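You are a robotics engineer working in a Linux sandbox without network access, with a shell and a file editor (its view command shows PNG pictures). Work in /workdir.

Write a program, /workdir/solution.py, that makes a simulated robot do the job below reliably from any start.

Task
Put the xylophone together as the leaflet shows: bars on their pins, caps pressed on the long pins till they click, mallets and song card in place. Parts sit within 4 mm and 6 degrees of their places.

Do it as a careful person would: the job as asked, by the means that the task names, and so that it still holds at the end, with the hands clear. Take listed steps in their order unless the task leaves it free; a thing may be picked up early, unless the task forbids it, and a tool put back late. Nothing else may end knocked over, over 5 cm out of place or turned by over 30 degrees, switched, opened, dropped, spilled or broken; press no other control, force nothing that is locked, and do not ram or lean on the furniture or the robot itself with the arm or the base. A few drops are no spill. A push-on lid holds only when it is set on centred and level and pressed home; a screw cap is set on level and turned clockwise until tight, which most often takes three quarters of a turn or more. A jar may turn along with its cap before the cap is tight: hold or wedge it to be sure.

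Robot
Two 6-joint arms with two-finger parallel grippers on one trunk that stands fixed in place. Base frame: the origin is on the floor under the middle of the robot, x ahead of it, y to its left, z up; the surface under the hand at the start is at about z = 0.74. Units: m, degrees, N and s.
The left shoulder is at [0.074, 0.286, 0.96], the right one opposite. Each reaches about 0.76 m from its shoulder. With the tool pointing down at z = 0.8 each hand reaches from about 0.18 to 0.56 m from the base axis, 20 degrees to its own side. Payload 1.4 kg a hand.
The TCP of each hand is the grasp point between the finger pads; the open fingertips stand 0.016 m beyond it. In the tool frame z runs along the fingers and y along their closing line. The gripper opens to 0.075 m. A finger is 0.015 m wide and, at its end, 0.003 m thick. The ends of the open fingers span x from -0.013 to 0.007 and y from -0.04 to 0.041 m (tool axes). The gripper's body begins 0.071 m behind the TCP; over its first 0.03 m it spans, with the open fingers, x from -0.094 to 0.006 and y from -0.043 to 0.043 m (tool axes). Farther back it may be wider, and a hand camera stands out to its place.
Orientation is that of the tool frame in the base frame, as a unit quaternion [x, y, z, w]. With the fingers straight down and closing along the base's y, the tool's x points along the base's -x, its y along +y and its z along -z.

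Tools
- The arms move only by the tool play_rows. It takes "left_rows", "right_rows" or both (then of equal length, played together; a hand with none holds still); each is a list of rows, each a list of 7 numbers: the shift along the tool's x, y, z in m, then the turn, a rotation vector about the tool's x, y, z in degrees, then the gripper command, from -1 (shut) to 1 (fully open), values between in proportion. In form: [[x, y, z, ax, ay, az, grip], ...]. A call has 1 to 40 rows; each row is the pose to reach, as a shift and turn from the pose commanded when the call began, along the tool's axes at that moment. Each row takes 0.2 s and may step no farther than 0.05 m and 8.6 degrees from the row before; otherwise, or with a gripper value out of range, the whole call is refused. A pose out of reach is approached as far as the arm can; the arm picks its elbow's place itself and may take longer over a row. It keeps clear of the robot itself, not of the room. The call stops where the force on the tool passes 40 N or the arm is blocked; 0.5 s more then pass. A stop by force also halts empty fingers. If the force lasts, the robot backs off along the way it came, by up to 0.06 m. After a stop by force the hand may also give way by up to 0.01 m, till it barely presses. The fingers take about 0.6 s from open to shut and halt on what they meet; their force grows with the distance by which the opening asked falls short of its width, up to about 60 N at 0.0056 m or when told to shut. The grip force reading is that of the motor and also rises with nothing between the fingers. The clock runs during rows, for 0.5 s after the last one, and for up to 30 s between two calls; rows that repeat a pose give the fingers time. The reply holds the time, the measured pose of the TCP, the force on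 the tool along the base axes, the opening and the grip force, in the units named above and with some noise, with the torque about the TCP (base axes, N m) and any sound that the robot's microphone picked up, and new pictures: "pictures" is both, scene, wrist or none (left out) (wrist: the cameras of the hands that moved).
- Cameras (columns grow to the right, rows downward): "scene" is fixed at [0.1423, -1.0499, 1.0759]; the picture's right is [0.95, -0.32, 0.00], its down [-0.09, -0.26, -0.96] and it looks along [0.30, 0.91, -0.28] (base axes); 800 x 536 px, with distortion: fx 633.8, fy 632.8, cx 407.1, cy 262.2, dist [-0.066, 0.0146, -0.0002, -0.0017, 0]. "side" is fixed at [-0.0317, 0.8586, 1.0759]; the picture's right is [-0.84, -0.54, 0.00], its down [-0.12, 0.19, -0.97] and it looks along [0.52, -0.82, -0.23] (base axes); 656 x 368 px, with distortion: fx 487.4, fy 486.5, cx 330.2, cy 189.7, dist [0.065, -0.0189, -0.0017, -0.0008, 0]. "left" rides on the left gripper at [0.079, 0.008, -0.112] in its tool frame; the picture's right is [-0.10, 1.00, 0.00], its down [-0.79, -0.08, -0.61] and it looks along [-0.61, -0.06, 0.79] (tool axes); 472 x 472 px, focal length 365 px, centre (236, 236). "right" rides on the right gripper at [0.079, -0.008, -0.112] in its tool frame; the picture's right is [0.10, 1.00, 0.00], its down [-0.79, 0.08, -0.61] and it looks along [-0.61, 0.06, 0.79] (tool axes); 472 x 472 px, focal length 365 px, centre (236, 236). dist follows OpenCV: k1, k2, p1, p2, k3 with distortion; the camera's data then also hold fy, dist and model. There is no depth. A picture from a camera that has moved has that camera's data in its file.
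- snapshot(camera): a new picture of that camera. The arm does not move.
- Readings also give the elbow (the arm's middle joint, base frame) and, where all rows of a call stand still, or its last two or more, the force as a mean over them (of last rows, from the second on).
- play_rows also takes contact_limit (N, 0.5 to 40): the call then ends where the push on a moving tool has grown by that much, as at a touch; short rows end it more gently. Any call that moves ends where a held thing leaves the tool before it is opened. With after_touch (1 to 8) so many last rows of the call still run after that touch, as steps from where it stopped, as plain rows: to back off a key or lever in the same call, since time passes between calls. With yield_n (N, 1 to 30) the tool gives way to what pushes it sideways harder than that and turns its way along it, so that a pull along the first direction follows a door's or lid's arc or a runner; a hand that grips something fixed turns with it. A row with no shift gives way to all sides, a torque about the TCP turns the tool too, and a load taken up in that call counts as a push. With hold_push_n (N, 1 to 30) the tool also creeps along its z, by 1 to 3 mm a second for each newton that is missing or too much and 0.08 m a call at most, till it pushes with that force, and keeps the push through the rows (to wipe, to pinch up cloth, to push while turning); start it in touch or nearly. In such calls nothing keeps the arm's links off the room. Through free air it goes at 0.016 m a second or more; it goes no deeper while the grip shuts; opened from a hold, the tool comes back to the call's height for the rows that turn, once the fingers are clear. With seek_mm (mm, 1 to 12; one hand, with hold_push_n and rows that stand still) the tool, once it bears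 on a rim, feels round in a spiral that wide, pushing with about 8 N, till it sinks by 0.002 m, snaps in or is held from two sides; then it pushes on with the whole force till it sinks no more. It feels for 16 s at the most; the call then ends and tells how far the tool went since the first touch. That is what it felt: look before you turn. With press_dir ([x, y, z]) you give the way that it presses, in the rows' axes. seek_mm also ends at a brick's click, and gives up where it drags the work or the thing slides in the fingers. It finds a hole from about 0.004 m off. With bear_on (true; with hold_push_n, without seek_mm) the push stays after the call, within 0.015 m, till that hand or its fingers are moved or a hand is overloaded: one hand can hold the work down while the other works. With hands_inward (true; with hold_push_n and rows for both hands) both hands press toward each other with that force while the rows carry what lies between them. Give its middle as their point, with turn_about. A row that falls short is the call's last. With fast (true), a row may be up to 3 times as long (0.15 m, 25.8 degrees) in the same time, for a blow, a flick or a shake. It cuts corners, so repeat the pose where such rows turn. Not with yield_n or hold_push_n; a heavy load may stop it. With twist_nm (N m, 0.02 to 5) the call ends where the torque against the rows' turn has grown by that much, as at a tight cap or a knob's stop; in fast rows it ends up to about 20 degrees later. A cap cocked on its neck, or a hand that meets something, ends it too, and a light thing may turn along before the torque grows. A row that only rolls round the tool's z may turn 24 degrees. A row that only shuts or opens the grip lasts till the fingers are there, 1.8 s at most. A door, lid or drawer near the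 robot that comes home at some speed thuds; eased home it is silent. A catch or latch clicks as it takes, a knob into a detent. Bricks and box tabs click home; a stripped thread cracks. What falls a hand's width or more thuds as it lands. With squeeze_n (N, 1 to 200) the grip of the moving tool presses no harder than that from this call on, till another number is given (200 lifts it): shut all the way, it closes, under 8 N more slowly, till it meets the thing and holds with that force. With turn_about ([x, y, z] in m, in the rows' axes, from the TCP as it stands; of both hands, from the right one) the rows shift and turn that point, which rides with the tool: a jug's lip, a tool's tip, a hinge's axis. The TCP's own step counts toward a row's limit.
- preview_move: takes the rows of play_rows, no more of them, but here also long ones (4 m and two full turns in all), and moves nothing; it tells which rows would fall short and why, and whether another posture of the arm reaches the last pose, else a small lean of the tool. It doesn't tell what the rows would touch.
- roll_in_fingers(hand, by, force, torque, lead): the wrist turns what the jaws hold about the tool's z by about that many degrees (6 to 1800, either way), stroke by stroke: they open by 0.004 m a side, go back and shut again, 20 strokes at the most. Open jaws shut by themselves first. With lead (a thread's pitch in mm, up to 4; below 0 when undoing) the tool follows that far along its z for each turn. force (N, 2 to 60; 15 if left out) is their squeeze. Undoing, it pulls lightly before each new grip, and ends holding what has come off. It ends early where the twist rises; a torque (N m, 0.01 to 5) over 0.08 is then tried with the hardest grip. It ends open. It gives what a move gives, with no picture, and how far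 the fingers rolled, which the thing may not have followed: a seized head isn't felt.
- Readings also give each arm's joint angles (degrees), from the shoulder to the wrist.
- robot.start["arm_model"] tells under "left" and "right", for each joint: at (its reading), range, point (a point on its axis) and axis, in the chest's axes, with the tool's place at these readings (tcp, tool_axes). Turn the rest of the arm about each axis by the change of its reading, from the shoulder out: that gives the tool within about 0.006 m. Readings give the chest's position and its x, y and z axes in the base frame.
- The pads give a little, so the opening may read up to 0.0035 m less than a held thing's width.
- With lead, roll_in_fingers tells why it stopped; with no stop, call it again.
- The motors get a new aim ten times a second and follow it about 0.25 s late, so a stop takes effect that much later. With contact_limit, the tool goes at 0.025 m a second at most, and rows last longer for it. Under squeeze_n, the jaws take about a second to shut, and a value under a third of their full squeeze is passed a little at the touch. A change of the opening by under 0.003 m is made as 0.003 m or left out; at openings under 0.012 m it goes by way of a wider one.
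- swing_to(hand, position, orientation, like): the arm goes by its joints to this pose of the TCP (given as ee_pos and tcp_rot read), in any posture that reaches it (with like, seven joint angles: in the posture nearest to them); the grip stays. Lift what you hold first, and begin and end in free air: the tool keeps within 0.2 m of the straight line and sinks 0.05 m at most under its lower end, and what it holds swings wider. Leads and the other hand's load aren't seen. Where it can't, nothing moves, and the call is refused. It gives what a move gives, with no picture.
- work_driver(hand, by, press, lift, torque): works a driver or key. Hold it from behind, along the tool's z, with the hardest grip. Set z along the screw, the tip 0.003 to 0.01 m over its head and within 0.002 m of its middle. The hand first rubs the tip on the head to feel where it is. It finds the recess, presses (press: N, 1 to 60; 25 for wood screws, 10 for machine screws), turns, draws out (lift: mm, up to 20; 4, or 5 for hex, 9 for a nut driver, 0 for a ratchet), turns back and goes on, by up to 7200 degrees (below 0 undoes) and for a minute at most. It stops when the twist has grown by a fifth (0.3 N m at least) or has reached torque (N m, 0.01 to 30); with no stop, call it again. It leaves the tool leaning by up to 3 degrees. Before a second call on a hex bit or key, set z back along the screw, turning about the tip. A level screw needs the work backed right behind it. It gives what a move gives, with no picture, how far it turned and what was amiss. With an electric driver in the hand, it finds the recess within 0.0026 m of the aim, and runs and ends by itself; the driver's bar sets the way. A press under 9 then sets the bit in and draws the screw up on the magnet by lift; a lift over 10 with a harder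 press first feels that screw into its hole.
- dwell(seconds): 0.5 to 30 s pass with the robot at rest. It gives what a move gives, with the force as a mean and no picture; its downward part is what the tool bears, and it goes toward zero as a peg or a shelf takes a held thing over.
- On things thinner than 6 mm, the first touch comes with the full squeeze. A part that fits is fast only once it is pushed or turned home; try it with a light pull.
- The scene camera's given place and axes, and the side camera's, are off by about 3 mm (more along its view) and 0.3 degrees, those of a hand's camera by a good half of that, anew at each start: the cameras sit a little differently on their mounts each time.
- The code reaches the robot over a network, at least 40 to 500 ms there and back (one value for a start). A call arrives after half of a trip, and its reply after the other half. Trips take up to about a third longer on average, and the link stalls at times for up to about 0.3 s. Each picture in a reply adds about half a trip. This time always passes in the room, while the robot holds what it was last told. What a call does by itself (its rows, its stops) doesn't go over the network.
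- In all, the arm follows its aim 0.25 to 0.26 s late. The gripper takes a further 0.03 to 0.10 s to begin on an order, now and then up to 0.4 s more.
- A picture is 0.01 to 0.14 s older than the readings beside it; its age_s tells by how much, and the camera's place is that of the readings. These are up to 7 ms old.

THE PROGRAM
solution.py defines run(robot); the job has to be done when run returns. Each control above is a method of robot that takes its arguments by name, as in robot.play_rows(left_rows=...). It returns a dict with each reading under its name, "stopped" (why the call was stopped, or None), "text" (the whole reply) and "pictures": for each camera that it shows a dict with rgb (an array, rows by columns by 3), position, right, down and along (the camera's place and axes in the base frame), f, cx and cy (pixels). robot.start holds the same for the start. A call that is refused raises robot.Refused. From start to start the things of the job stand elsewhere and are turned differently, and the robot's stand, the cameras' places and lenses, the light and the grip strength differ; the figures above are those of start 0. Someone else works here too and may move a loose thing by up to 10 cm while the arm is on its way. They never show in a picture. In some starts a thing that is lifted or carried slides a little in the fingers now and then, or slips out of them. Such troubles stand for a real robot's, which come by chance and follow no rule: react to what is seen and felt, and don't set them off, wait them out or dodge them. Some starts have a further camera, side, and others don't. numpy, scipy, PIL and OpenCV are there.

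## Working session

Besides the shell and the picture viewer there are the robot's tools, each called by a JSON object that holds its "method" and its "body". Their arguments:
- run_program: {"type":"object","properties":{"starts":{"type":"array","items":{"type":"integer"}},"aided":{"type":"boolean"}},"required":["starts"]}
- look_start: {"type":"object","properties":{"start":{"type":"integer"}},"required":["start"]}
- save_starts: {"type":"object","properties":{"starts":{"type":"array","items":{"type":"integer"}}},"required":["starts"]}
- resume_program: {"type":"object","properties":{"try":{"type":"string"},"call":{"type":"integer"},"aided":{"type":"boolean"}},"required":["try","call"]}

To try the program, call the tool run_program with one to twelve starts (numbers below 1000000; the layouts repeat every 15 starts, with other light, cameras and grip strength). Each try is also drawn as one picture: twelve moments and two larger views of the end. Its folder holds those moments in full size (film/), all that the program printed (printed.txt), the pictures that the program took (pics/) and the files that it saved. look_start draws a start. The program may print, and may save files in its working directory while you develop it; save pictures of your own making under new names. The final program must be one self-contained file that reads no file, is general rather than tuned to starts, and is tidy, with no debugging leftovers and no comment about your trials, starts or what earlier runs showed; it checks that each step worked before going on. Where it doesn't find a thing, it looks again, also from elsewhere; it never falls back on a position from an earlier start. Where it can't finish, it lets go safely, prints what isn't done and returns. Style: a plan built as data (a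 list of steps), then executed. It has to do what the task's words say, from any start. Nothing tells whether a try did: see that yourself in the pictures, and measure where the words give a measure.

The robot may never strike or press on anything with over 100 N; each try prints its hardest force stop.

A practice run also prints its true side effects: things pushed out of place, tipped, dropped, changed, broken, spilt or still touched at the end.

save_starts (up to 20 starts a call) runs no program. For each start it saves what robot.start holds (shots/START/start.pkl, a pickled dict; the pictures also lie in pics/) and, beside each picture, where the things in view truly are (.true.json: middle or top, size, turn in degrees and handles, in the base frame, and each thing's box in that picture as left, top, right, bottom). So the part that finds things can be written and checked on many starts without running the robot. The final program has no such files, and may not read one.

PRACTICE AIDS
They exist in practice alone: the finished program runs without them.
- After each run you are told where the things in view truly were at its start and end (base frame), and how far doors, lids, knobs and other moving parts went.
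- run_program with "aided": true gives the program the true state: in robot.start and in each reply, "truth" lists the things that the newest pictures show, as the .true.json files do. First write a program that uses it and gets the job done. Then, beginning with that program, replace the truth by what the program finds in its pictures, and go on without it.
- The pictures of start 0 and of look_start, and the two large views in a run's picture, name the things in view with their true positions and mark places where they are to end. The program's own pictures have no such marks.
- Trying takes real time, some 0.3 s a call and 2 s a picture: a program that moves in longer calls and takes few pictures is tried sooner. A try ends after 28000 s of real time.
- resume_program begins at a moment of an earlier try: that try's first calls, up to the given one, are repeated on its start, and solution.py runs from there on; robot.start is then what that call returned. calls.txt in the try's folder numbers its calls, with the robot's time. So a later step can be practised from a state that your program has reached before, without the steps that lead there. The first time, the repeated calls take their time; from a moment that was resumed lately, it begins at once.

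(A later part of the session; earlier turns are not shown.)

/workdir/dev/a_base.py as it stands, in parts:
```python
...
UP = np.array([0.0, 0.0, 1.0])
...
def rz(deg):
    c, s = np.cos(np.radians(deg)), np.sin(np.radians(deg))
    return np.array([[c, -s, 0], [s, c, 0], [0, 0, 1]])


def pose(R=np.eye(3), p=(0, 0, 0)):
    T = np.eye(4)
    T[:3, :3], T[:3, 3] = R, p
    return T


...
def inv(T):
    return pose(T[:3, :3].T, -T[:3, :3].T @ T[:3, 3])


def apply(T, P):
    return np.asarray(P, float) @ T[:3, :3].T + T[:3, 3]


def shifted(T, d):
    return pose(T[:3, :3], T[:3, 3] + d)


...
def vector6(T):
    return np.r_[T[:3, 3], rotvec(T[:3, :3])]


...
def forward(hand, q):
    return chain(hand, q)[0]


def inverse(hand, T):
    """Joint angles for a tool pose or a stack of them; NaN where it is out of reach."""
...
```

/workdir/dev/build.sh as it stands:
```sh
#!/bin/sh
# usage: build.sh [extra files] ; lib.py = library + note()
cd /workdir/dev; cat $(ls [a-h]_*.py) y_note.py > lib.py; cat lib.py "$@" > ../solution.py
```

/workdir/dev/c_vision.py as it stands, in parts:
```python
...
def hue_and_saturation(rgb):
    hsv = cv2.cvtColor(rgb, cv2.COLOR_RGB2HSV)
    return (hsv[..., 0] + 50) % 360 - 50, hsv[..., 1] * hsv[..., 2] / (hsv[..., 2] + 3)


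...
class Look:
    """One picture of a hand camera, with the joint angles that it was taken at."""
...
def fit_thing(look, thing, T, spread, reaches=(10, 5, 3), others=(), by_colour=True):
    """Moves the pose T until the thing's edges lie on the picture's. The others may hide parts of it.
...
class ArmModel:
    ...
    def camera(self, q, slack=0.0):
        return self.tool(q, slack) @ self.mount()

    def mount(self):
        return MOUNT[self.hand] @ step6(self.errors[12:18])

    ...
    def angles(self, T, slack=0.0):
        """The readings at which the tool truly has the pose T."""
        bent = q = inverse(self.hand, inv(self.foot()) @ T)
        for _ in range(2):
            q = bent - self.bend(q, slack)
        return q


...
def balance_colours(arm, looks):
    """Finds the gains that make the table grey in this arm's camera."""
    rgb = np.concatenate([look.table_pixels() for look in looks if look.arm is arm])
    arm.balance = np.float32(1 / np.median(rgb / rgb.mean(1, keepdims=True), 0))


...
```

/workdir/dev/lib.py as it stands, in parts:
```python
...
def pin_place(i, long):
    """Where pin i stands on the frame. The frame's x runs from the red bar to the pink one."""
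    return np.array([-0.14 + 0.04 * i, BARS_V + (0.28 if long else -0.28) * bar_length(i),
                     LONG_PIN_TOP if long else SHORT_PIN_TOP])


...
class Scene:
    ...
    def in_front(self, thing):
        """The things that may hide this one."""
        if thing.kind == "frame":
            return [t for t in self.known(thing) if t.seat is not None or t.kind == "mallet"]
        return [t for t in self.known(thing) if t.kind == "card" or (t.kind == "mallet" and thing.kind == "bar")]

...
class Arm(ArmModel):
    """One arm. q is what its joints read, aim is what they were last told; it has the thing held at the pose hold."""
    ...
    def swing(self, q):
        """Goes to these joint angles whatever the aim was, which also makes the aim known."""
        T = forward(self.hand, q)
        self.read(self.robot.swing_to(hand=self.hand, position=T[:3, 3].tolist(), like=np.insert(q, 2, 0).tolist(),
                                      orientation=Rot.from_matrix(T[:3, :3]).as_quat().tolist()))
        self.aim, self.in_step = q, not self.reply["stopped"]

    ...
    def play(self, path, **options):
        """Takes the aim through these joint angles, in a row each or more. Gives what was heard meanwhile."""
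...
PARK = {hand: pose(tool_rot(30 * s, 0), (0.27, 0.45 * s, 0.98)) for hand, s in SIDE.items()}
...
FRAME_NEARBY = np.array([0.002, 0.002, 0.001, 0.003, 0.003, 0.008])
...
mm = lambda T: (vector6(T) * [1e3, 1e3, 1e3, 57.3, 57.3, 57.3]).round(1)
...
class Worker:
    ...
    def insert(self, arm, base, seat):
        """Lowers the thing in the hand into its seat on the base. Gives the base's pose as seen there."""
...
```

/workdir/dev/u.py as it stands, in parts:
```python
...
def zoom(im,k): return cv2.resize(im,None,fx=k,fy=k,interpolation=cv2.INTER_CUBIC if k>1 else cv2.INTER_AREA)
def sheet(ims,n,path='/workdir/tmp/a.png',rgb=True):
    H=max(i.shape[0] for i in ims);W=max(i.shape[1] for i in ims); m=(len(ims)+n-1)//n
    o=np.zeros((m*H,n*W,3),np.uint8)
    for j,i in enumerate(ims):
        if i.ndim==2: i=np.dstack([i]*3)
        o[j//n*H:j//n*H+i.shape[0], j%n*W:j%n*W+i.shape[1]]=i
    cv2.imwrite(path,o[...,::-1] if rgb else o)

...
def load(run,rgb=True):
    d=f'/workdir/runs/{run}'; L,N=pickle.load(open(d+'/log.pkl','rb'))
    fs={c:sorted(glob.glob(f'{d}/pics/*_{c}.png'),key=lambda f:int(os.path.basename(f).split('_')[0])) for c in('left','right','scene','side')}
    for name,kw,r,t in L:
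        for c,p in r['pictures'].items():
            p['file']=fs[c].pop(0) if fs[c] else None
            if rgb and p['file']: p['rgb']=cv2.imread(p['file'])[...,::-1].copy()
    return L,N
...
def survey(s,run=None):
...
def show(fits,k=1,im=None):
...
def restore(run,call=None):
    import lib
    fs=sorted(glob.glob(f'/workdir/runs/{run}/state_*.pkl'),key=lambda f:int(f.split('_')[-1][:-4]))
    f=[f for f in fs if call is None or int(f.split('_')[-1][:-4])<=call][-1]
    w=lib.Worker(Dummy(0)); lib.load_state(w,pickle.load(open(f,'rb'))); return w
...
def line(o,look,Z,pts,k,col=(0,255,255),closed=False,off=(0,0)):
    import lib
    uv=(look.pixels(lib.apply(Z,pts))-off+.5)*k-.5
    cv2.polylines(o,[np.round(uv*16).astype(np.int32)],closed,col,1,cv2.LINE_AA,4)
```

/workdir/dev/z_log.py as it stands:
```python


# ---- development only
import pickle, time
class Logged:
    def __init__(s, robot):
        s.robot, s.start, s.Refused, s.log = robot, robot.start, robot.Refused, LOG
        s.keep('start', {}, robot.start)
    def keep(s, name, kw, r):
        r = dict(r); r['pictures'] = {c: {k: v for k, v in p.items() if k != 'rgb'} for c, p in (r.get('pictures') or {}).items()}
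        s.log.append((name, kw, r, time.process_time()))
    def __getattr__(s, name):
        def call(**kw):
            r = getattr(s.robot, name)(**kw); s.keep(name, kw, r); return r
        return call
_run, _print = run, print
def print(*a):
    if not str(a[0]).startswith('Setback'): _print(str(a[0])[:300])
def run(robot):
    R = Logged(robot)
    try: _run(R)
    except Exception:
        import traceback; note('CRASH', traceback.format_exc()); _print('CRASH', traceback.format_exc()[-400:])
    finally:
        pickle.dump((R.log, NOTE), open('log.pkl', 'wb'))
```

```bash
cd /workdir; (cd dev; ./build.sh z_log.py); ls runs/010_start17 | head -50; ls runs/010_start17/pics | wc -l; ls runs/010_start17/pics | sed -n 150,200p | tr '\n' ' '; sed -n 270,300p runs/010_start17/calls.txt | cut -c1-150; cat runs/010_start17/printed.txt | head -30
```

```text
calls.txt
film
film.png
log.pkl
pics
printed.txt
solution.py
state_1371.pkl
state_138.pkl
state_1393.pkl
state_1415.pkl
state_1438.pkl
state_1461.pkl
state_1488.pkl
state_1516.pkl
state_1552.pkl
state_1584.pkl
state_1615.pkl
state_1647.pkl
state_1685.pkl
state_1709.pkl
state_1732.pkl
state_1760.pkl
state_1791.pkl
state_197.pkl
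state_276.pkl
state_296.pkl
state_85.pkl
590
1269_left.png 1272_left.json 1272_left.png 1274_left.json 1274_left.png 1291_left.json 1291_left.png 1294_left.json 1294_left.png 129_left.json 129_left.png 1311_left.json 1311_left.png 1314_left.json 1314_left.png 1332_left.json 1332_left.png 1335_left.json 1335_left.png 1352_left.json 1352_left.png 1355_left.json 1355_left.png 136_left.json 136_left.png 1372_left.json 1372_left.png 1375_left.json 1375_left.png 1393_left.json 1393_left.png 1396_left.json 1396_left.png 140_left.json 140_left.png 1411_left.json 1411_left.png 1414_left.json 1414_left.png 1431_left.json 1431_left.png 1435_left.json 1435_left.png 1442_left.json 1442_left.png 1449_left.json 1449_left.png 1452_left.json 1452_left.png 1454_left.json 1454_left.png 270 539.8 s snapshot
271 543.1 s play_rows
272 543.3 s snapshot
273 549.0 s play_rows
274 550.7 s play_rows
275 551.0 s snapshot
276 553.0 s play_rows
277 558.0 s play_rows
278 558.1 s snapshot
279 560.0 s play_rows
280 562.2 s play_rows
281 563.9 s play_rows
282 565.6 s play_rows
283 567.1 s play_rows
284 567.3 s snapshot
285 569.4 s play_rows
286 572.3 s play_rows
287 572.5 s snapshot
288 574.7 s play_rows
289 574.9 s snapshot
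290 576.8 s play_rows
291 578.7 s play_rows
292 581.5 s play_rows
293 583.0 s play_rows
294 584.5 s play_rows
295 586.5 s play_rows
296 586.7 s snapshot
297 590.8 s play_rows
298 595.5 s play_rows
299 595.8 s snapshot
300 597.6 s play_rows
Setback: the orange bar is not where it was.
Setback: the orange bar is not where it was.
Setback: the orange bar is not where it was.
Setback: the orange bar is not where it was.
Setback: the orange bar is not where it was.
Setback: the orange bar is not where it was.
Setback: the green bar does not go into its seat.
Setback: the green bar does not go into its seat.
Setback: the green bar does not go into its seat.
Setback: the green bar does not go into its seat.
Setback: the green bar does not go into its seat.
Setback: the green bar does not go into its seat.
Not done: put the orange bar on its pins; put the green bar on its pins.
Traceback (most recent call last):
  File "solution.py", line 1930, in run
    pickle.dump((R.log, NOTE), open('log.pkl', 'wb'))
    ~~~~~~~~~~~^^^^^^^^^^^^^^^^^^^^^^^^^^^^^^^^^^^^^^
_pickle.PicklingError: Can't pickle <class '<run_path>.Setback'>: import of module '<run_path>' failed
```

```bash
cd /workdir; ls runs/010_start17/pics/*.png | sed 's/.*\///' | sort -n | awk -F_ '$1>150 && $1<260' | tr '\n' ' '; echo; cat runs/010_start17/pics/$(ls runs/010_start17/pics | grep json | sort -n | sed -n 100p); grep -c snapshot runs/010_start17/calls.txt; sed -n 1,8p runs/010_start17/calls.txt; ls runs/010_start17/pics | sort -n | head -12;  ls runs/010_start17/pics | sort -n | tail -3; wc -l runs/010_start17/calls.txt
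```

```text
161_left.png 165_left.png 167_left.png 171_left.png 175_left.png 181_left.png 185_left.png 187_left.png 190_left.png 193_left.png 199_left.png 204_left.png 211_left.png 218_left.png 221_left.png 223_left.png 232_left.png 235_right.png 241_right.png 246_right.png 257_left.png 
{"position": [0.2403, 0.1352, 0.8591], "right": [0.9952, -0.0939, -0.0284], "down": [-0.0413, -0.6636, 0.747], "along": [-0.089, -0.7422, -0.6643], "f": 364.8, "cx": 236.0, "cy": 236.0, "age_s": 0.055}291
1 1.7 s swing_to
2 2.8 s swing_to
3 5.7 s play_rows
4 6.0 s snapshot
5 8.2 s play_rows
6 8.4 s snapshot
7 12.2 s play_rows
8 12.4 s snapshot
000_left.json
000_left.png
000_right.json
000_right.png
000_scene.json
000_scene.png
000_side.json
000_side.png
005_left.json
005_left.png
007_left.json
007_left.png
1852_left.png
1865_left.json
1865_left.png
1793 runs/010_start17/calls.txt
```

```bash
cd /workdir; cat >> dev/u.py <<'E'
def snaps(run):
    d=f'/workdir/runs/{run}'; calls=[int(l.split()[0]) for l in open(d+'/calls.txt') if 'snapshot' in l]
    fs=sorted([f for f in glob.glob(d+'/pics/*.png') if not os.path.basename(f).startswith('000')],key=lambda f:int(os.path.basename(f).split('_')[0]))
    out={}
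    for c,f in zip(calls,fs):
        p=json.load(open(f[:-3]+'json')); p['rgb']=cv2.imread(f)[...,::-1].copy(); out[c]=(f.split('_')[-1][:-4],p)
    return out
def label(im,t):
    im=np.ascontiguousarray(np.clip(im,0,255).astype(np.uint8)); cv2.putText(im,str(t),(4,16),0,.55,(255,0,255),2,cv2.LINE_AA); return im
E
cat > tmp/d1.py <<'E'
import sys; sys.path.insert(0,'/workdir/dev')
from u import *
S=snaps('010_start17')
ks=[k for k in S if 197<k<300]; print(ks)
sheet([zoom(label(S[k][1]['rgb'],k),.6) for k in ks[:24]],6)
E
python tmp/d1.py
```

```text
[200, 206, 210, 220, 223, 226, 228, 231, 234, 237, 239, 242, 245, 248, 250, 253, 256, 259, 261, 264, 267, 270, 272, 275, 278, 284, 287, 289, 296, 299]
```

View /workdir/tmp/a.png

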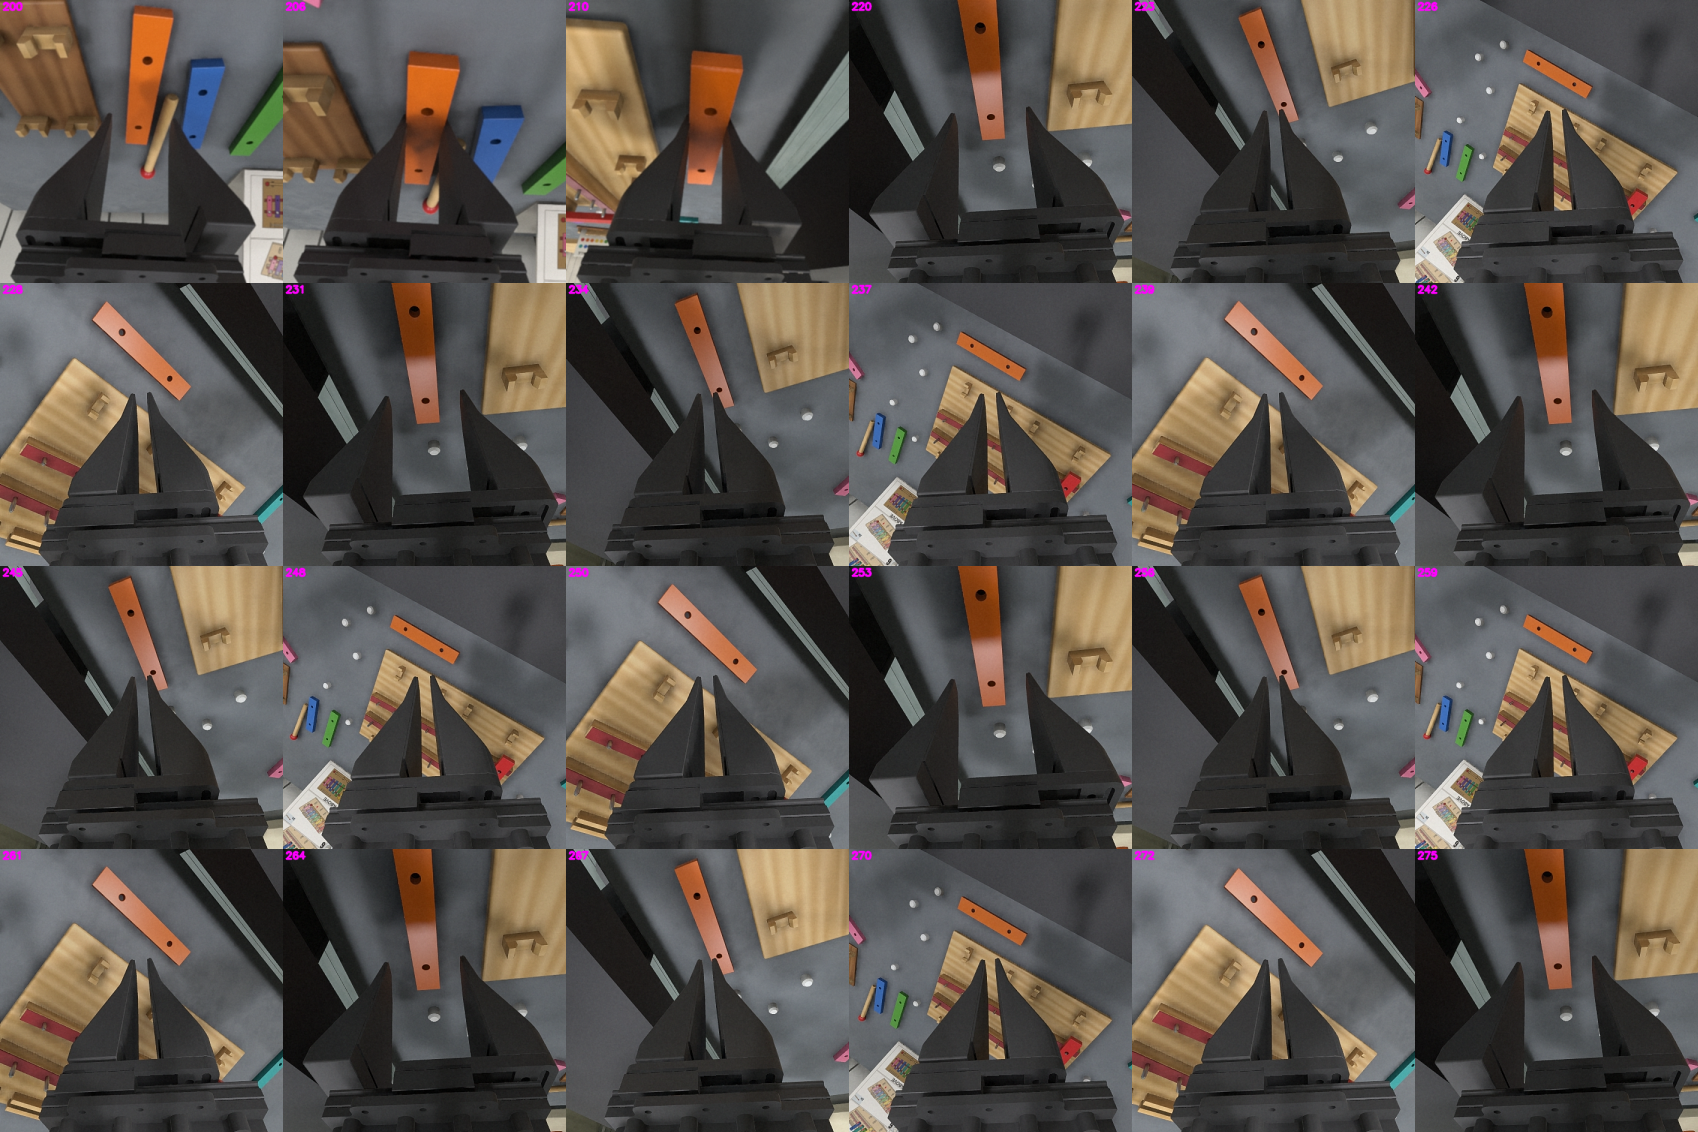

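```bash
cd /workdir; cat > tmp/d2.py <<'E'
import sys; sys.path.insert(0,'/workdir/dev')
from u import *; from lib import *
S=snaps('010_start17'); w=restore('010_start17',200); bal={a.hand:a.balance for a in w.arms}; print(bal)
def hs(c):
    c=np.float32(c)[None,None]; h,s=hue_and_saturation(c); l=np.float32(255*(c/255)**2.2); h2,s2=hue_and_saturation(l); return c[0,0].round(), round(float(h[0,0]),1),round(float(s[0,0]),2),'lin',round(float(h2[0,0]),1),round(float(s2[0,0]),2)
def at(k,x,y,n):
    h,p=S[k]; print(k,n,*hs((p['rgb'][y-2:y+3,x-2:x+3]*bal[h]).mean((0,1))))
for y in (20,80,120,135,150,170,215): at(220,int(222+y*.07),y,'orange')
at(228,175,55,'orange'); at(228,235,115,'o'); at(228,295,180,'o'); at(200,250,60,'o'); at(200,50,150,'brown');at(200,80,120,'brown'); at(206,30,220,'brown'); at(206,90,200,'brown');at(228,130,160,'wood'); at(228,110,215,'wood');at(228,60,270,'felt'); at(226,375,340,'red'); at(220,400,60,'wood'); at(220,405,157,'cradle')
E
python tmp/d2.py
cat > tmp/d3.py <<'E'
import sys; sys.path.insert(0,'/workdir/dev')
from u import *; from lib import *
H=np.zeros((2,100,360))
for s in range(15):
    arms,looks=survey(s)
    for a in arms.values(): balance_colours(a,looks)
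    for l in looks:
        rgb=cv2.GaussianBlur(l.rgb,(0,0),1.0); ok=(l.gripper==0)&(rgb.max(-1)>50)&(l.raw.max(-1)<250)
        g=cv2.dilate(rgb,np.ones((5,5)))-cv2.erode(rgb,np.ones((5,5))); ok&=g.max(-1)<18
        h,sat=hue_and_saturation(rgb); h2,_=hue_and_saturation(np.float32(255*(rgb/255)**2.2))
        for k,hh in enumerate((h,h2)): H[k]+=np.histogram2d(sat[ok],hh[ok],(100,360),((0,1),(-50,310)))[0]
np.save('tmp/H.npy',H)
ims=[]
for k in range(2):
    im=cv2.applyColorMap(np.uint8(np.clip(np.log(H[k]+1)*22,0,255)),cv2.COLORMAP_JET)[::-1]
    im=cv2.resize(im,None,fx=5,fy=4,interpolation=0)
    for x in range(-40,310,20): cv2.line(im,((x+50)*5,380),((x+50)*5,400),(255,255,255)); cv2.putText(im,str(x),((x+50)*5+2,378),0,.4,(255,255,255))
    ims.append(im)
sheet(ims,1,rgb=False)
E
python tmp/d3.py
```

```text
{'left': array([1.0398, 1.    , 0.9636], dtype=float32), 'right': array([1.0347, 1.0027, 0.9652], dtype=float32)}
220 orange [144.  65.  18.] 22.1 0.86 lin 9.7 0.95
220 orange [125.  53.   9.] 22.8 0.9 lin 9.0 0.94
220 orange [141.  73.  44.] 17.8 0.67 lin 10.2 0.88
220 orange [187. 129. 111.] 14.2 0.4 lin 11.0 0.67
220 orange [197. 139. 122.] 13.7 0.37 lin 10.8 0.64
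220 orange [192. 131. 111.] 14.6 0.41 lin 11.1 0.68
220 orange [180. 103.  72.] 17.6 0.59 lin 11.3 0.85
228 orange [227. 155. 125.] 17.4 0.45 lin 13.2 0.72
228 o [223. 138. 100.] 18.5 0.54 lin 12.8 0.82
228 o [219. 129.  86.] 19.5 0.6 lin 12.8 0.86
200 o [232. 111.  31.] 24.0 0.86 lin 11.3 0.97
200 brown [106.  71.  44.] 25.6 0.57 lin 18.4 0.79
200 brown [123.  84.  53.] 26.3 0.56 lin 19.3 0.8
206 brown [134.  92.  58.] 27.2 0.55 lin 20.3 0.8
206 brown [114.  79.  50.] 27.4 0.55 lin 20.5 0.78
228 wood [217. 177. 125.] 33.5 0.42 lin 28.8 0.69
228 wood [196. 157. 109.] 33.4 0.44 lin 28.3 0.71
228 felt [138.  98.  57.] 30.7 0.58 lin 23.2 0.82
226 red [192.  50.  49.] 0.3 0.73 lin 0.1 0.93
220 wood [196. 159. 111.] 34.4 0.43 lin 29.5 0.7
220 cradle [180. 144.  96.] 34.2 0.46 lin 28.8 0.73
```

View /workdir/tmp/a.png

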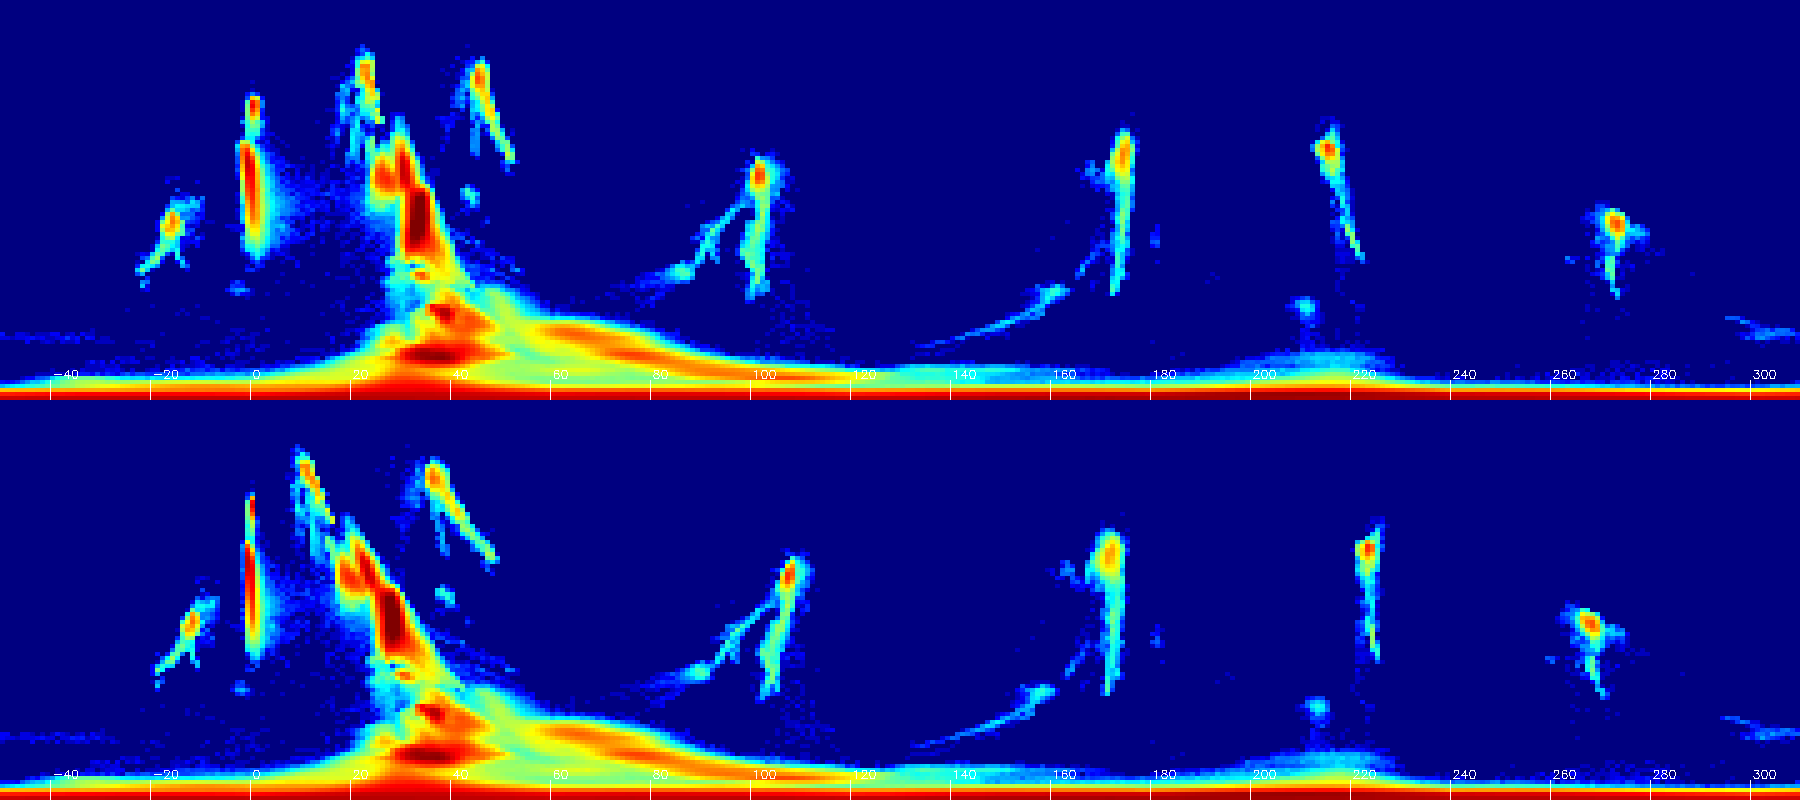

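```bash
cd /workdir; head -24 runs/010_start41/printed.txt | cut -c1-200; ls runs/010_start41 | grep state | sed 's/state_//;s/.pkl//' | sort -n | tr '\n' ' '; grep -v "play_rows$\|snapshot$" runs/010_start41/calls.txt | head
cat > tmp/d1.py <<'E'
import sys; sys.path.insert(0,'/workdir/dev')
from u import *
S=snaps(sys.argv[1]); a,b=int(sys.argv[2]),int(sys.argv[3]); z=float(sys.argv[4]) if len(sys.argv)>4 else .55
ks=[k for k in S if a<=k<=b]; print(ks)
sheet([zoom(label(S[k][1]['rgb'],k),z) for k in ks[:28]],int(1900/(472*z)))
E
```

```text
Setback: the orange bar is not where it was.
Setback: the orange bar is not where it was.
Setback: the orange bar is not where it was.
Setback: the orange bar is not where it was.
Setback: the orange bar is not where it was.
Setback: the orange bar is not where it was.
Setback: the cap 7 does not click.
Setback: the right arm was stopped: stopped in row 4 (right hand): the force on the tool passed its limit at 40 N (the readings are from after the stop); the commanded pose is now the measured one.
Setback: the cap 6 is not where it was.
Setback: the fingers missed the cap 4.
Setback: the cap 8 does not click.
Setback: there is no way to bring the cap 7 to its place.
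Setback: there is no way to bring the cap 7 to its place.
Setback: there is no way to bring the cap 7 to its place.
Setback: there is no way to bring the cap 7 to its place.
Setback: there is no way to bring the cap 7 to its place.
Setback: there is no way to bring the cap 7 to its place.
Setback: there is no way to bring the cap 7 to its place.
Setback: there is no way to bring the cap 7 to its place.
Setback: there is no way to bring the cap 7 to its place.
Setback: there is no way to bring the cap 7 to its place.
Setback: there is no way to bring the cap 7 to its place.
Setback: there is no way to bring the cap 7 to its place.
Setback: there is no way to bring the cap 7 to its place.
85 107 205 248 307 338 364 391 421 502 531 562 595 707 761 810 851 1 1.5 s swing_to
2 2.4 s swing_to
467 840.4 s swing_to
```

```bash
cd /workdir; python tmp/d1.py 010_start41 395 530; sed -n 435,470p runs/010_start41/calls.txt | tr '\n' ';'
```

```text
[395, 403, 406, 408, 421, 423, 429, 432, 434, 450, 457, 469, 473, 480, 483, 485, 502, 506, 514, 517, 519]
435 775.0 s play_rows;436 776.6 s play_rows;437 778.2 s play_rows;438 779.8 s play_rows;439 781.3 s play_rows;440 783.3 s play_rows;441 785.1 s play_rows;442 786.5 s play_rows;443 787.3 s play_rows;444 788.1 s play_rows;445 788.9 s play_rows;446 789.7 s play_rows;447 790.5 s play_rows;448 792.9 s play_rows;449 796.8 s play_rows;450 796.9 s snapshot;451 800.5 s play_rows;452 805.5 s play_rows;453 807.3 s play_rows;454 808.9 s play_rows;455 810.9 s play_rows;456 816.5 s play_rows;457 816.6 s snapshot;458 819.1 s play_rows;459 822.5 s play_rows;460 824.9 s play_rows;461 827.5 s play_rows;462 829.8 s play_rows;463 833.8 s play_rows;464 834.8 s play_rows;465 836.2 s play_rows;466 838.0 s play_rows;467 840.4 s swing_to;468 844.2 s play_rows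;469 844.3 s snapshot;470 846.1 s play_rows;
```

View /workdir/tmp/a.png

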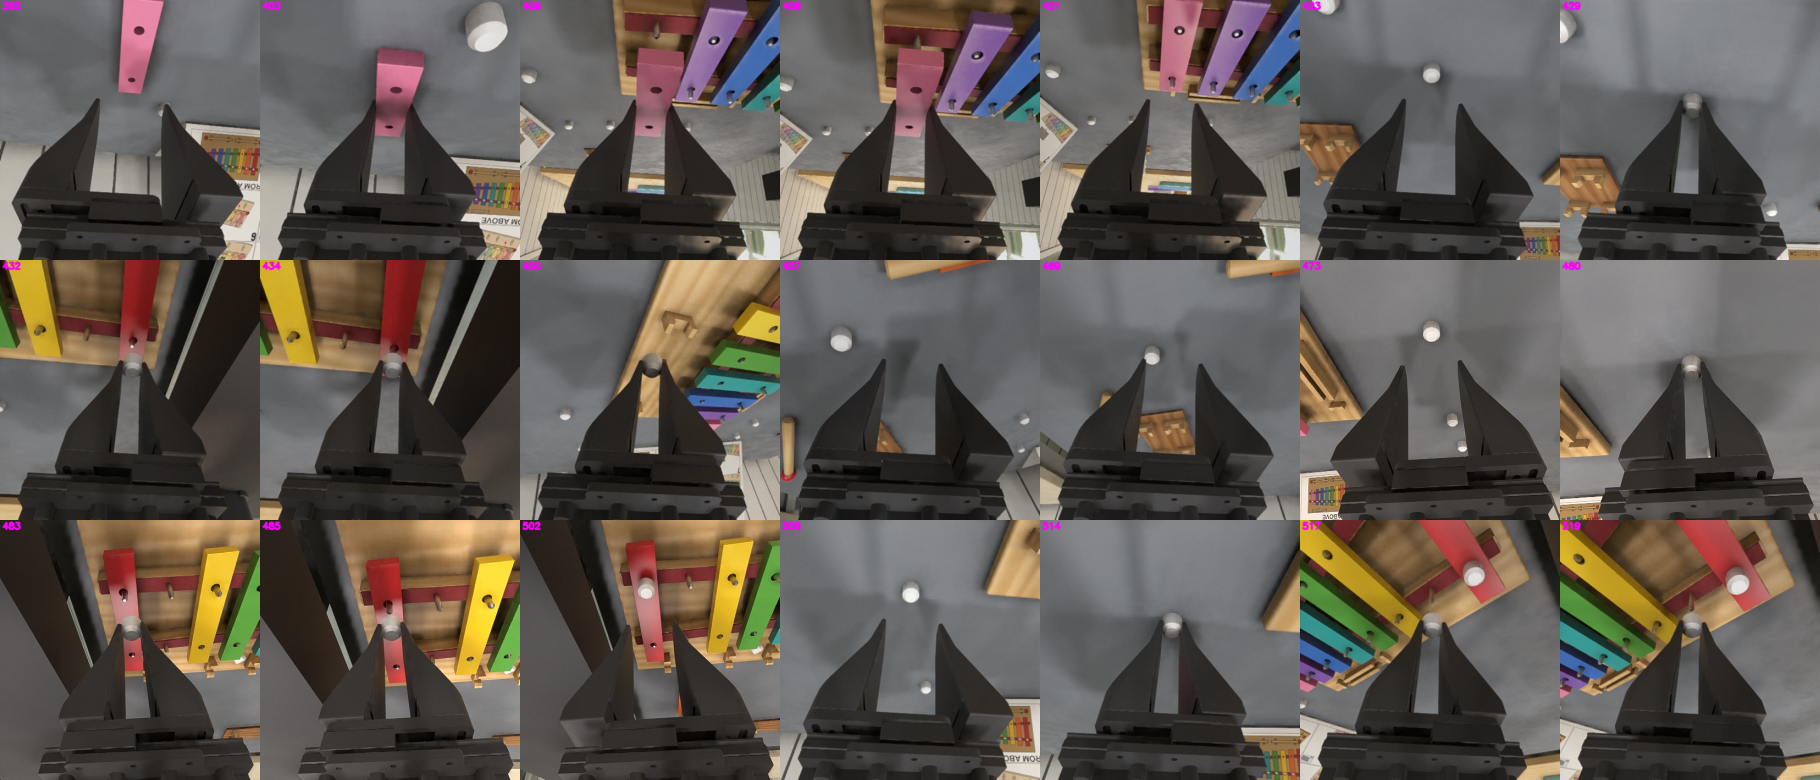

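```bash
cd /workdir; cat > tmp/d4.py <<'E'
import sys; sys.path.insert(0,'/workdir/dev')
from u import *; from lib import *
run='010_start41'; S=snaps(run); w=restore(run,421); A={a.hand:a for a in w.arms}; sc=w.scene
ims=[]
for k in (429,432,434,450,480,483,485):
    h,p=S[k]; l=Look(A[h],p,.013); 
    cap=sc.caps[0]
    tool=l.camera@inv(A[h].mount())
    print(k,h,'tool',tool[:3,3],'tilt',np.degrees(np.arccos(-tool[2,2])).round(),l.q.round())
    o=zoom(np.clip(l.rgb,0,255).astype(np.uint8),4)
    if k in(432,434,483,485):
        f=fit_thing(l,sc.frame,sc.frame.T,FRAME_NEARBY,(10,5,3,2),sc.in_front(sc.frame)); print('  frame',fs(f),mm(inv(sc.frame.T)@f.T), 'pin in tool',apply(inv(tool)@f.T,pin_place(0,True)))
        o=show([f],4,o)
    ims.append(label(o[4*120:4*240,4*180:4*300],k))
sheet(ims,4)
E
python tmp/d4.py
```

```text
429 right tool [ 0.355  -0.2742  0.7606] tilt 10.0 [  5.  24. 130.  13.  90.   2.]
432 right tool [0.2142 0.0961 0.8415] tilt 9.0 [ 70.  39.  82.  47.  84. -23.]
  frame 71/0.90 [-2.   1.7 -1.2 -0.1 -0.1  0.4] pin in tool [ 0.0027 -0.0002  0.0451]
434 right tool [0.2146 0.0998 0.8254] tilt 10.0 [ 71.  40.  83.  44.  85. -23.]
  frame 69/0.90 [-1.7  2.2 -1.2 -0.1 -0.1  0.4] pin in tool [0.0032 0.0003 0.0288]
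450 right tool [ 0.3335 -0.0846  0.8257] tilt 21.0 [ 35.  15. 124.  17.  85.  19.]
480 left tool [0.407  0.2733 0.7598] tilt 9.0 [  3.  37. 109.  28.  89.   3.]
483 left tool [0.2179 0.0984 0.8462] tilt 10.0 [ 51.   7. 128.  41.  82. -38.]
  frame 78/0.82 [-4.1 -2.3  0.5 -0.  -0.  -0.5] pin in tool [ 0.0089 -0.0046  0.0469]
485 left tool [0.2144 0.0985 0.8284] tilt 10.0 [ 52.   9. 130.  36.  82. -38.]
  frame 73/0.85 [-3.4 -2.   0.3 -0.1 -0.1 -0.2] pin in tool [ 0.0053 -0.0008  0.0299]
```

View /workdir/tmp/a.png

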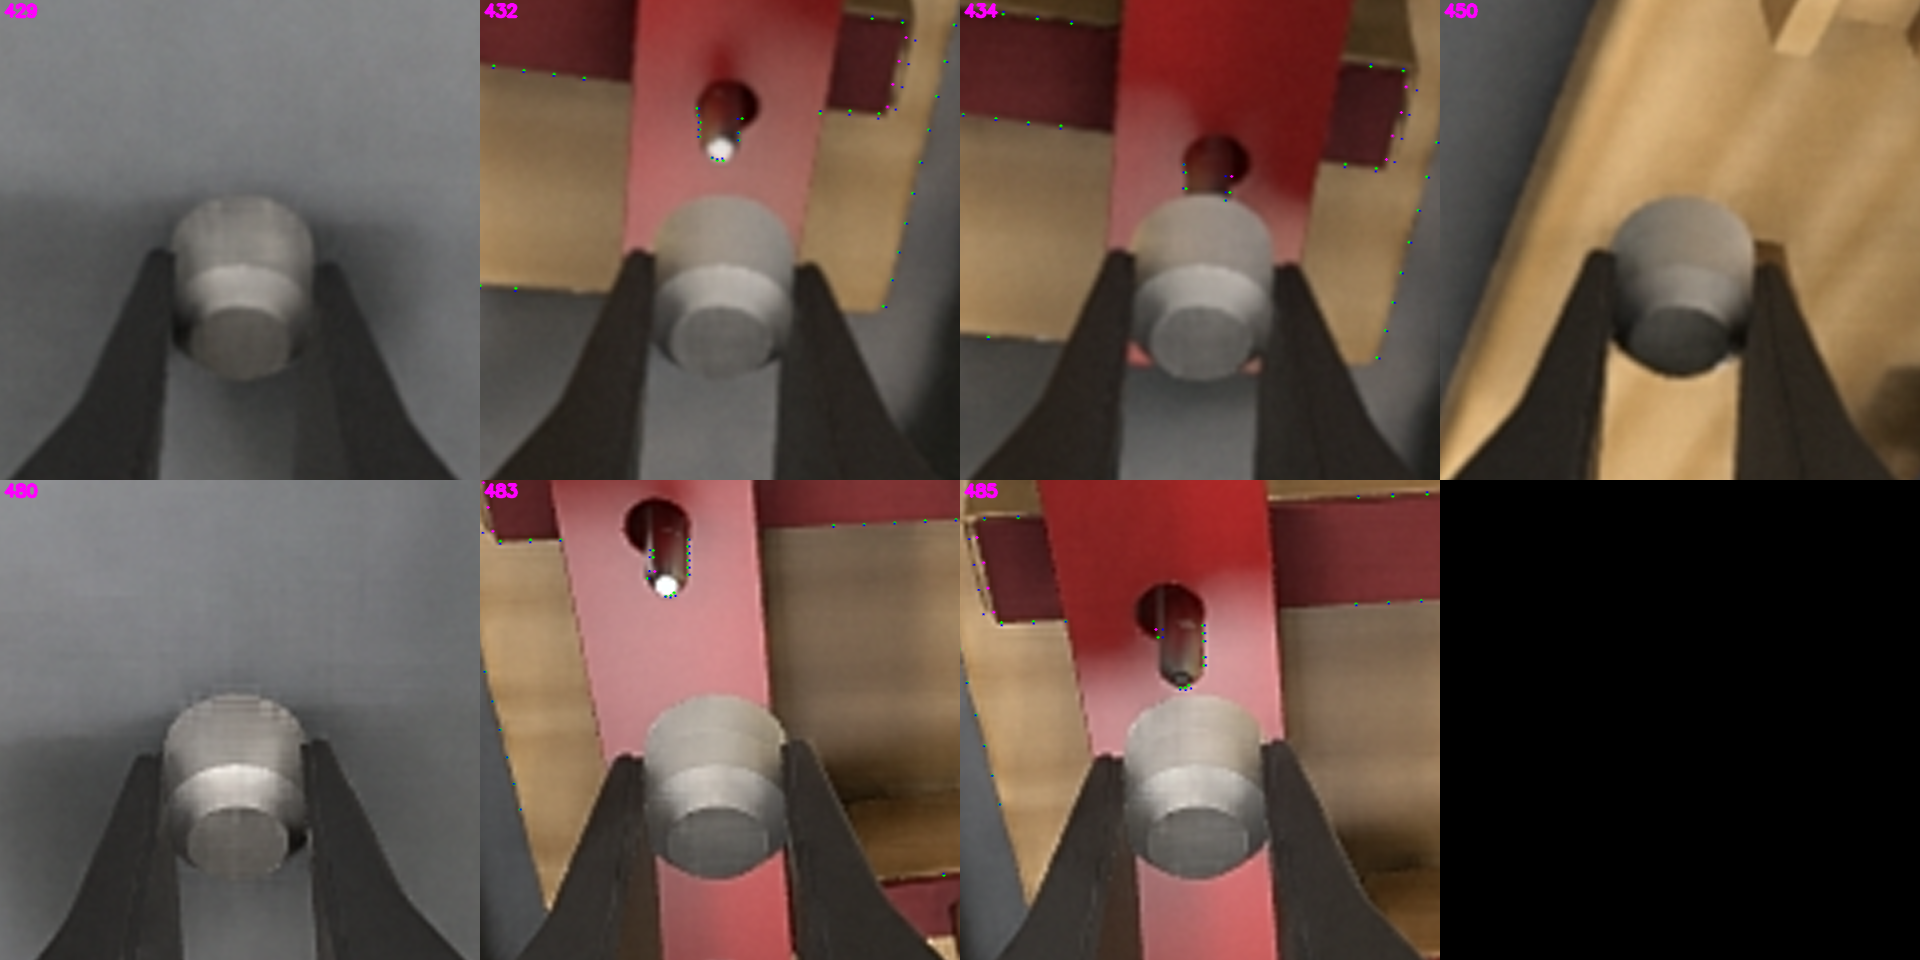

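```bash
cd /workdir; sed -n 486,503p runs/010_start41/calls.txt | tr '\n' ';'; echo; sed -n 596,710p runs/010_start41/calls.txt | awk '{printf "%s:%.1f%s ", $1, $2-p, ($4=="snapshot"?"S":""); p=$2}'; echo; python tmp/d1.py 010_start41 596 720
cat > tmp/d5.py <<'E'
import sys; sys.path.insert(0,'/workdir/dev')
from u import *
L,N=load('010_start15',False)
k=[n[0] for n in N if n[1]=='SNAP'][0]
for i in range(k-4,k+1):
    n,kw,r,t=L[i]; print(i,n,len(list(kw.values())[0]),r['clock'],r['text'][:700] if i==k else '', np.array(list(kw.values())[0])[-1].round(4))
E
python tmp/d5.py
```

```text
486 872.8 s play_rows;487 874.4 s play_rows;488 876.0 s play_rows;489 877.6 s play_rows;490 879.1 s play_rows;491 880.8 s play_rows;492 882.3 s play_rows;493 883.9 s play_rows;494 885.9 s play_rows;495 887.7 s play_rows;496 889.1 s play_rows;497 890.5 s play_rows;498 891.9 s play_rows;499 893.3 s play_rows;500 894.7 s play_rows;501 896.5 s play_rows;502 896.5 s snapshot;503 902.9 s play_rows;
596:1051.6 597:0.1S 598:1.6 599:2.0 600:1.6 601:1.7 602:1.6 603:1.7 604:1.6 605:1.6 606:1.4 607:1.4 608:1.8 609:21.2 610:5.0 611:1.0 612:0.1S 613:1.4 614:1.6 615:1.6 616:1.6 617:1.4 618:0.1S 619:1.8 620:3.2 621:0.1S 622:1.6 623:1.4 624:1.4 625:1.4 626:1.8 627:3.4 628:0.1S 629:1.6 630:2.0 631:1.6 632:1.4 633:0.1S 634:1.8 635:3.7 636:0.1S 637:1.8 638:0.1S 639:1.7 640:1.5 641:1.6 642:1.6 643:1.6 644:1.6 645:1.6 646:1.8 647:1.8 648:0.0S 649:1.7 650:1.2 651:0.1S 652:1.6 653:1.6 654:2.0 655:2.0 656:0.1S 657:1.6 658:1.2 659:0.1S 660:1.6 661:1.6 662:1.6 663:1.6 664:1.6 665:1.6 666:1.6 667:1.6 668:1.6 669:1.5 670:1.8 671:1.6 672:1.6 673:1.4 674:1.6 675:1.6 676:1.8 677:2.0 678:2.6 679:3.4 680:0.1S 681:1.8 682:1.6 683:1.4 684:1.4 685:1.8 686:2.2 687:0.1S 688:1.4 689:2.0 690:1.6 691:1.4 692:1.4 693:0.1S 694:1.8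 695:3.5 696:0.1S 697:2.0 698:0.0S 699:2.3 700:1.6 701:1.4 702:1.4 703:1.4 704:1.8 705:1.3 706:1.8 707:0.1S 708:35.0 709:1.0 710:0.1S 
[597, 612, 618, 621, 628, 633, 636, 638, 648, 651, 656, 659, 680, 687, 693, 696, 698, 707, 710]
411 play_rows 5 802.6  [ 0.0028 -0.0001  0.0084 -0.282  -0.9098  0.2134 -1.    ]
412 play_rows 4 804.1  [ 0.0046  0.0007  0.0044 -0.239   1.3269 -0.102  -1.    ]
413 play_rows 4 805.7  [ 0.0081  0.001   0.0078 -0.2378  1.5645  0.1675 -1.    ]
414 play_rows 4 807.3  [ 0.0082  0.0009  0.0079 -0.2457  1.6164  0.0464 -1.    ]
415 play_rows 4 808.9 clock: 808.9
left_ee_pos: [0.3963, 0.1704, 0.8078]
left_tcp_rot: [0.115, 0.991, -0.006, 0.073]
left_ft_force: [0.1, 0.6, 19.9]
left_mean force: [-0.04, 0.49, 19.55]
left_ft_torque: [-0.05, -0.04, -0.05]
left_opening: 0.0138
left_grip_force: 44.8
left_joint angles: [20.8, 31.0, 0.0, 105.0, 35.8, 91.4, 7.4]
left_elbow: [0.2062, 0.2451, 1.186]
right_ee_pos: [0.2721, -0.4511, 0.9835]
right_tcp_rot: [0.261, 0.965, -0.007, 0.011]
right_ft_force: [1.5, 0.7, -1.7]
right_mean force: [0.79, 0.24, -1.31]
right_ft_torque: [-0.08, -0.04, -0.04]
right_opening: 0.033
right_grip_force: 0.1
right_joint angles: [-34.5, 5.7, 0.0, 97.6, 75.3, 90.4, -4.2]
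right_elbow: [0.0979, -0.3261, 1.223]
left joints allow a [ 0.0081  0.0011  0.0072 -0.2379  1.6702  0.0021 -1.    ]
```

View /workdir/tmp/a.png

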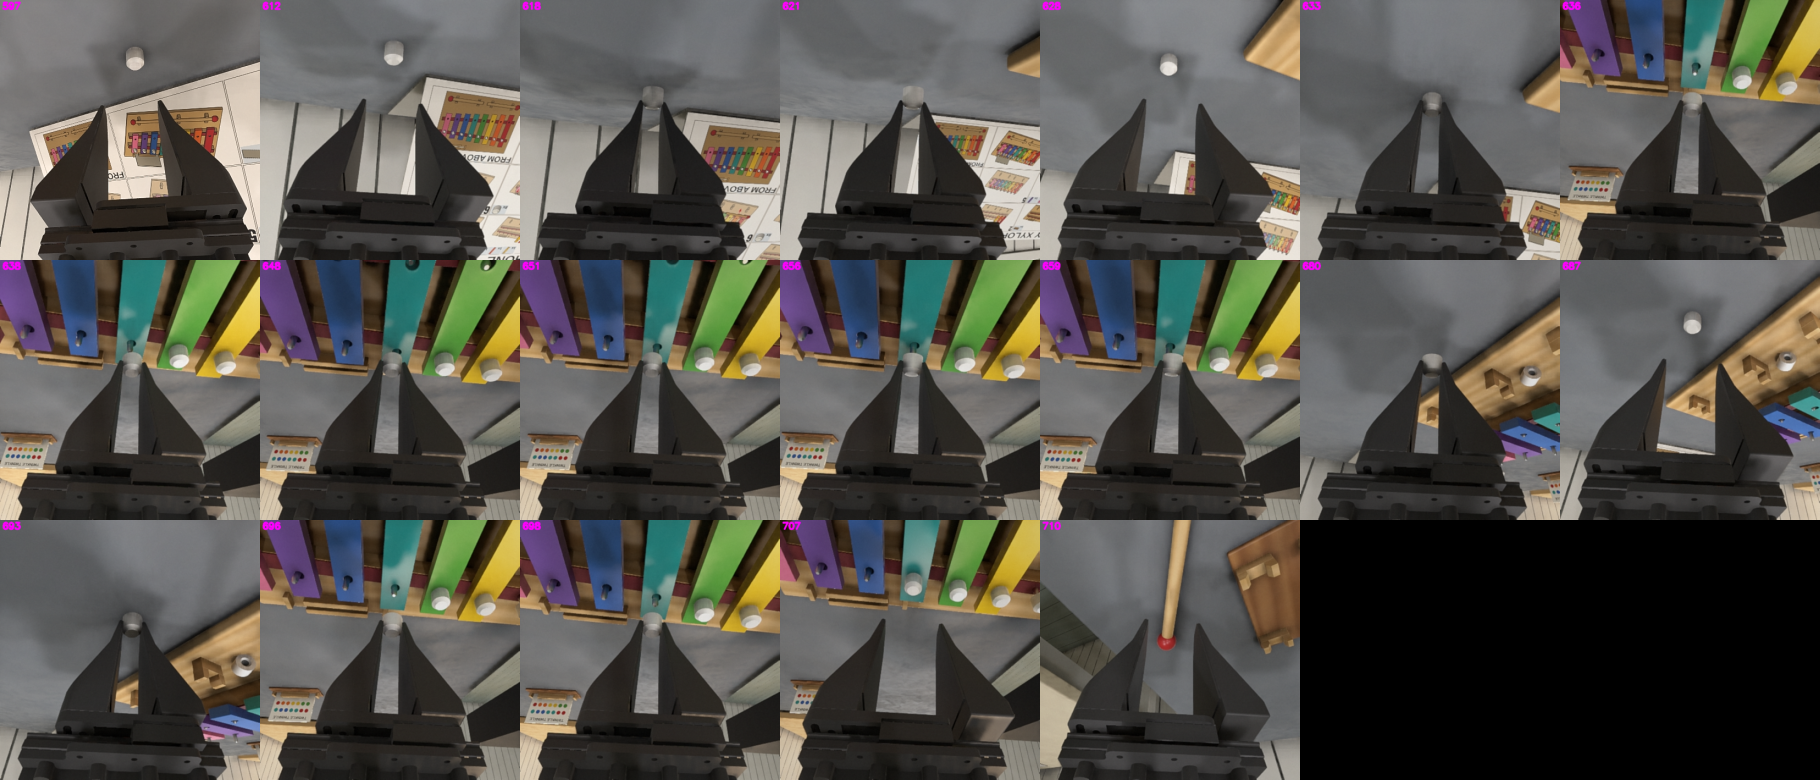

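```bash
cd /workdir
cat > dev/exp8.py <<'E'

def run(robot):
    arm = Arm(robot, 'right'); left = Arm(robot, 'left')
    left.swing(left.angles(PARK['left']))
    arm.grip = -1.0
    q = np.array([71, 40, 83, 44, 85, -23.0]); T0 = forward('right', q)
    arm.swing(inverse('right', shifted(T0, UP * 0.16)))
    arm.play([arm.aim] * 3)
    out = open('out.txt', 'w')
    start = forward('right', arm.aim)
    for dx in (-0.03, -0.015, 0, 0.015, 0.03):
        for turn in (0, -30, -60):
            rows = []
            for z in np.arange(0.95, 0.74, -0.01):
                T = pose(rz(turn) @ T0[:3, :3], (T0[0, 3] + dx, T0[1, 3], z)); m = vector6(inv(start) @ T)
                rows.append([*m[:3].tolist(), *np.degrees(m[3:]).tolist(), -1.0])
            r = robot.preview_move(right_rows=rows)
            out.write(f'{dx} {turn} ' + r['text'][:600] + '\n')
    out.write(str({k: str(v)[:100] for k, v in r.items()}) + '\n')
    for z in (0.9, 0.87, 0.85, 0.83, 0.815, 0.8, 0.79):
        t = arm.reply['clock']
        arm.play([inverse('right', pose(T0[:3, :3], (T0[0, 3] - 0.02, T0[1, 3], z)))] * 4)
        txt = arm.reply['text']
        out.write(f'Z {z} dt {arm.reply["clock"] - t} {arm.reply["right_ee_pos"]} {arm.reply["stopped"]} keys {[k for k in arm.reply if not k.startswith(("left", "right"))]} ' + txt[txt.index('right_elbow'):] + '\n')
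    out.close()
E
cd dev; ./build.sh exp8.py
```

```text
(no output)
```

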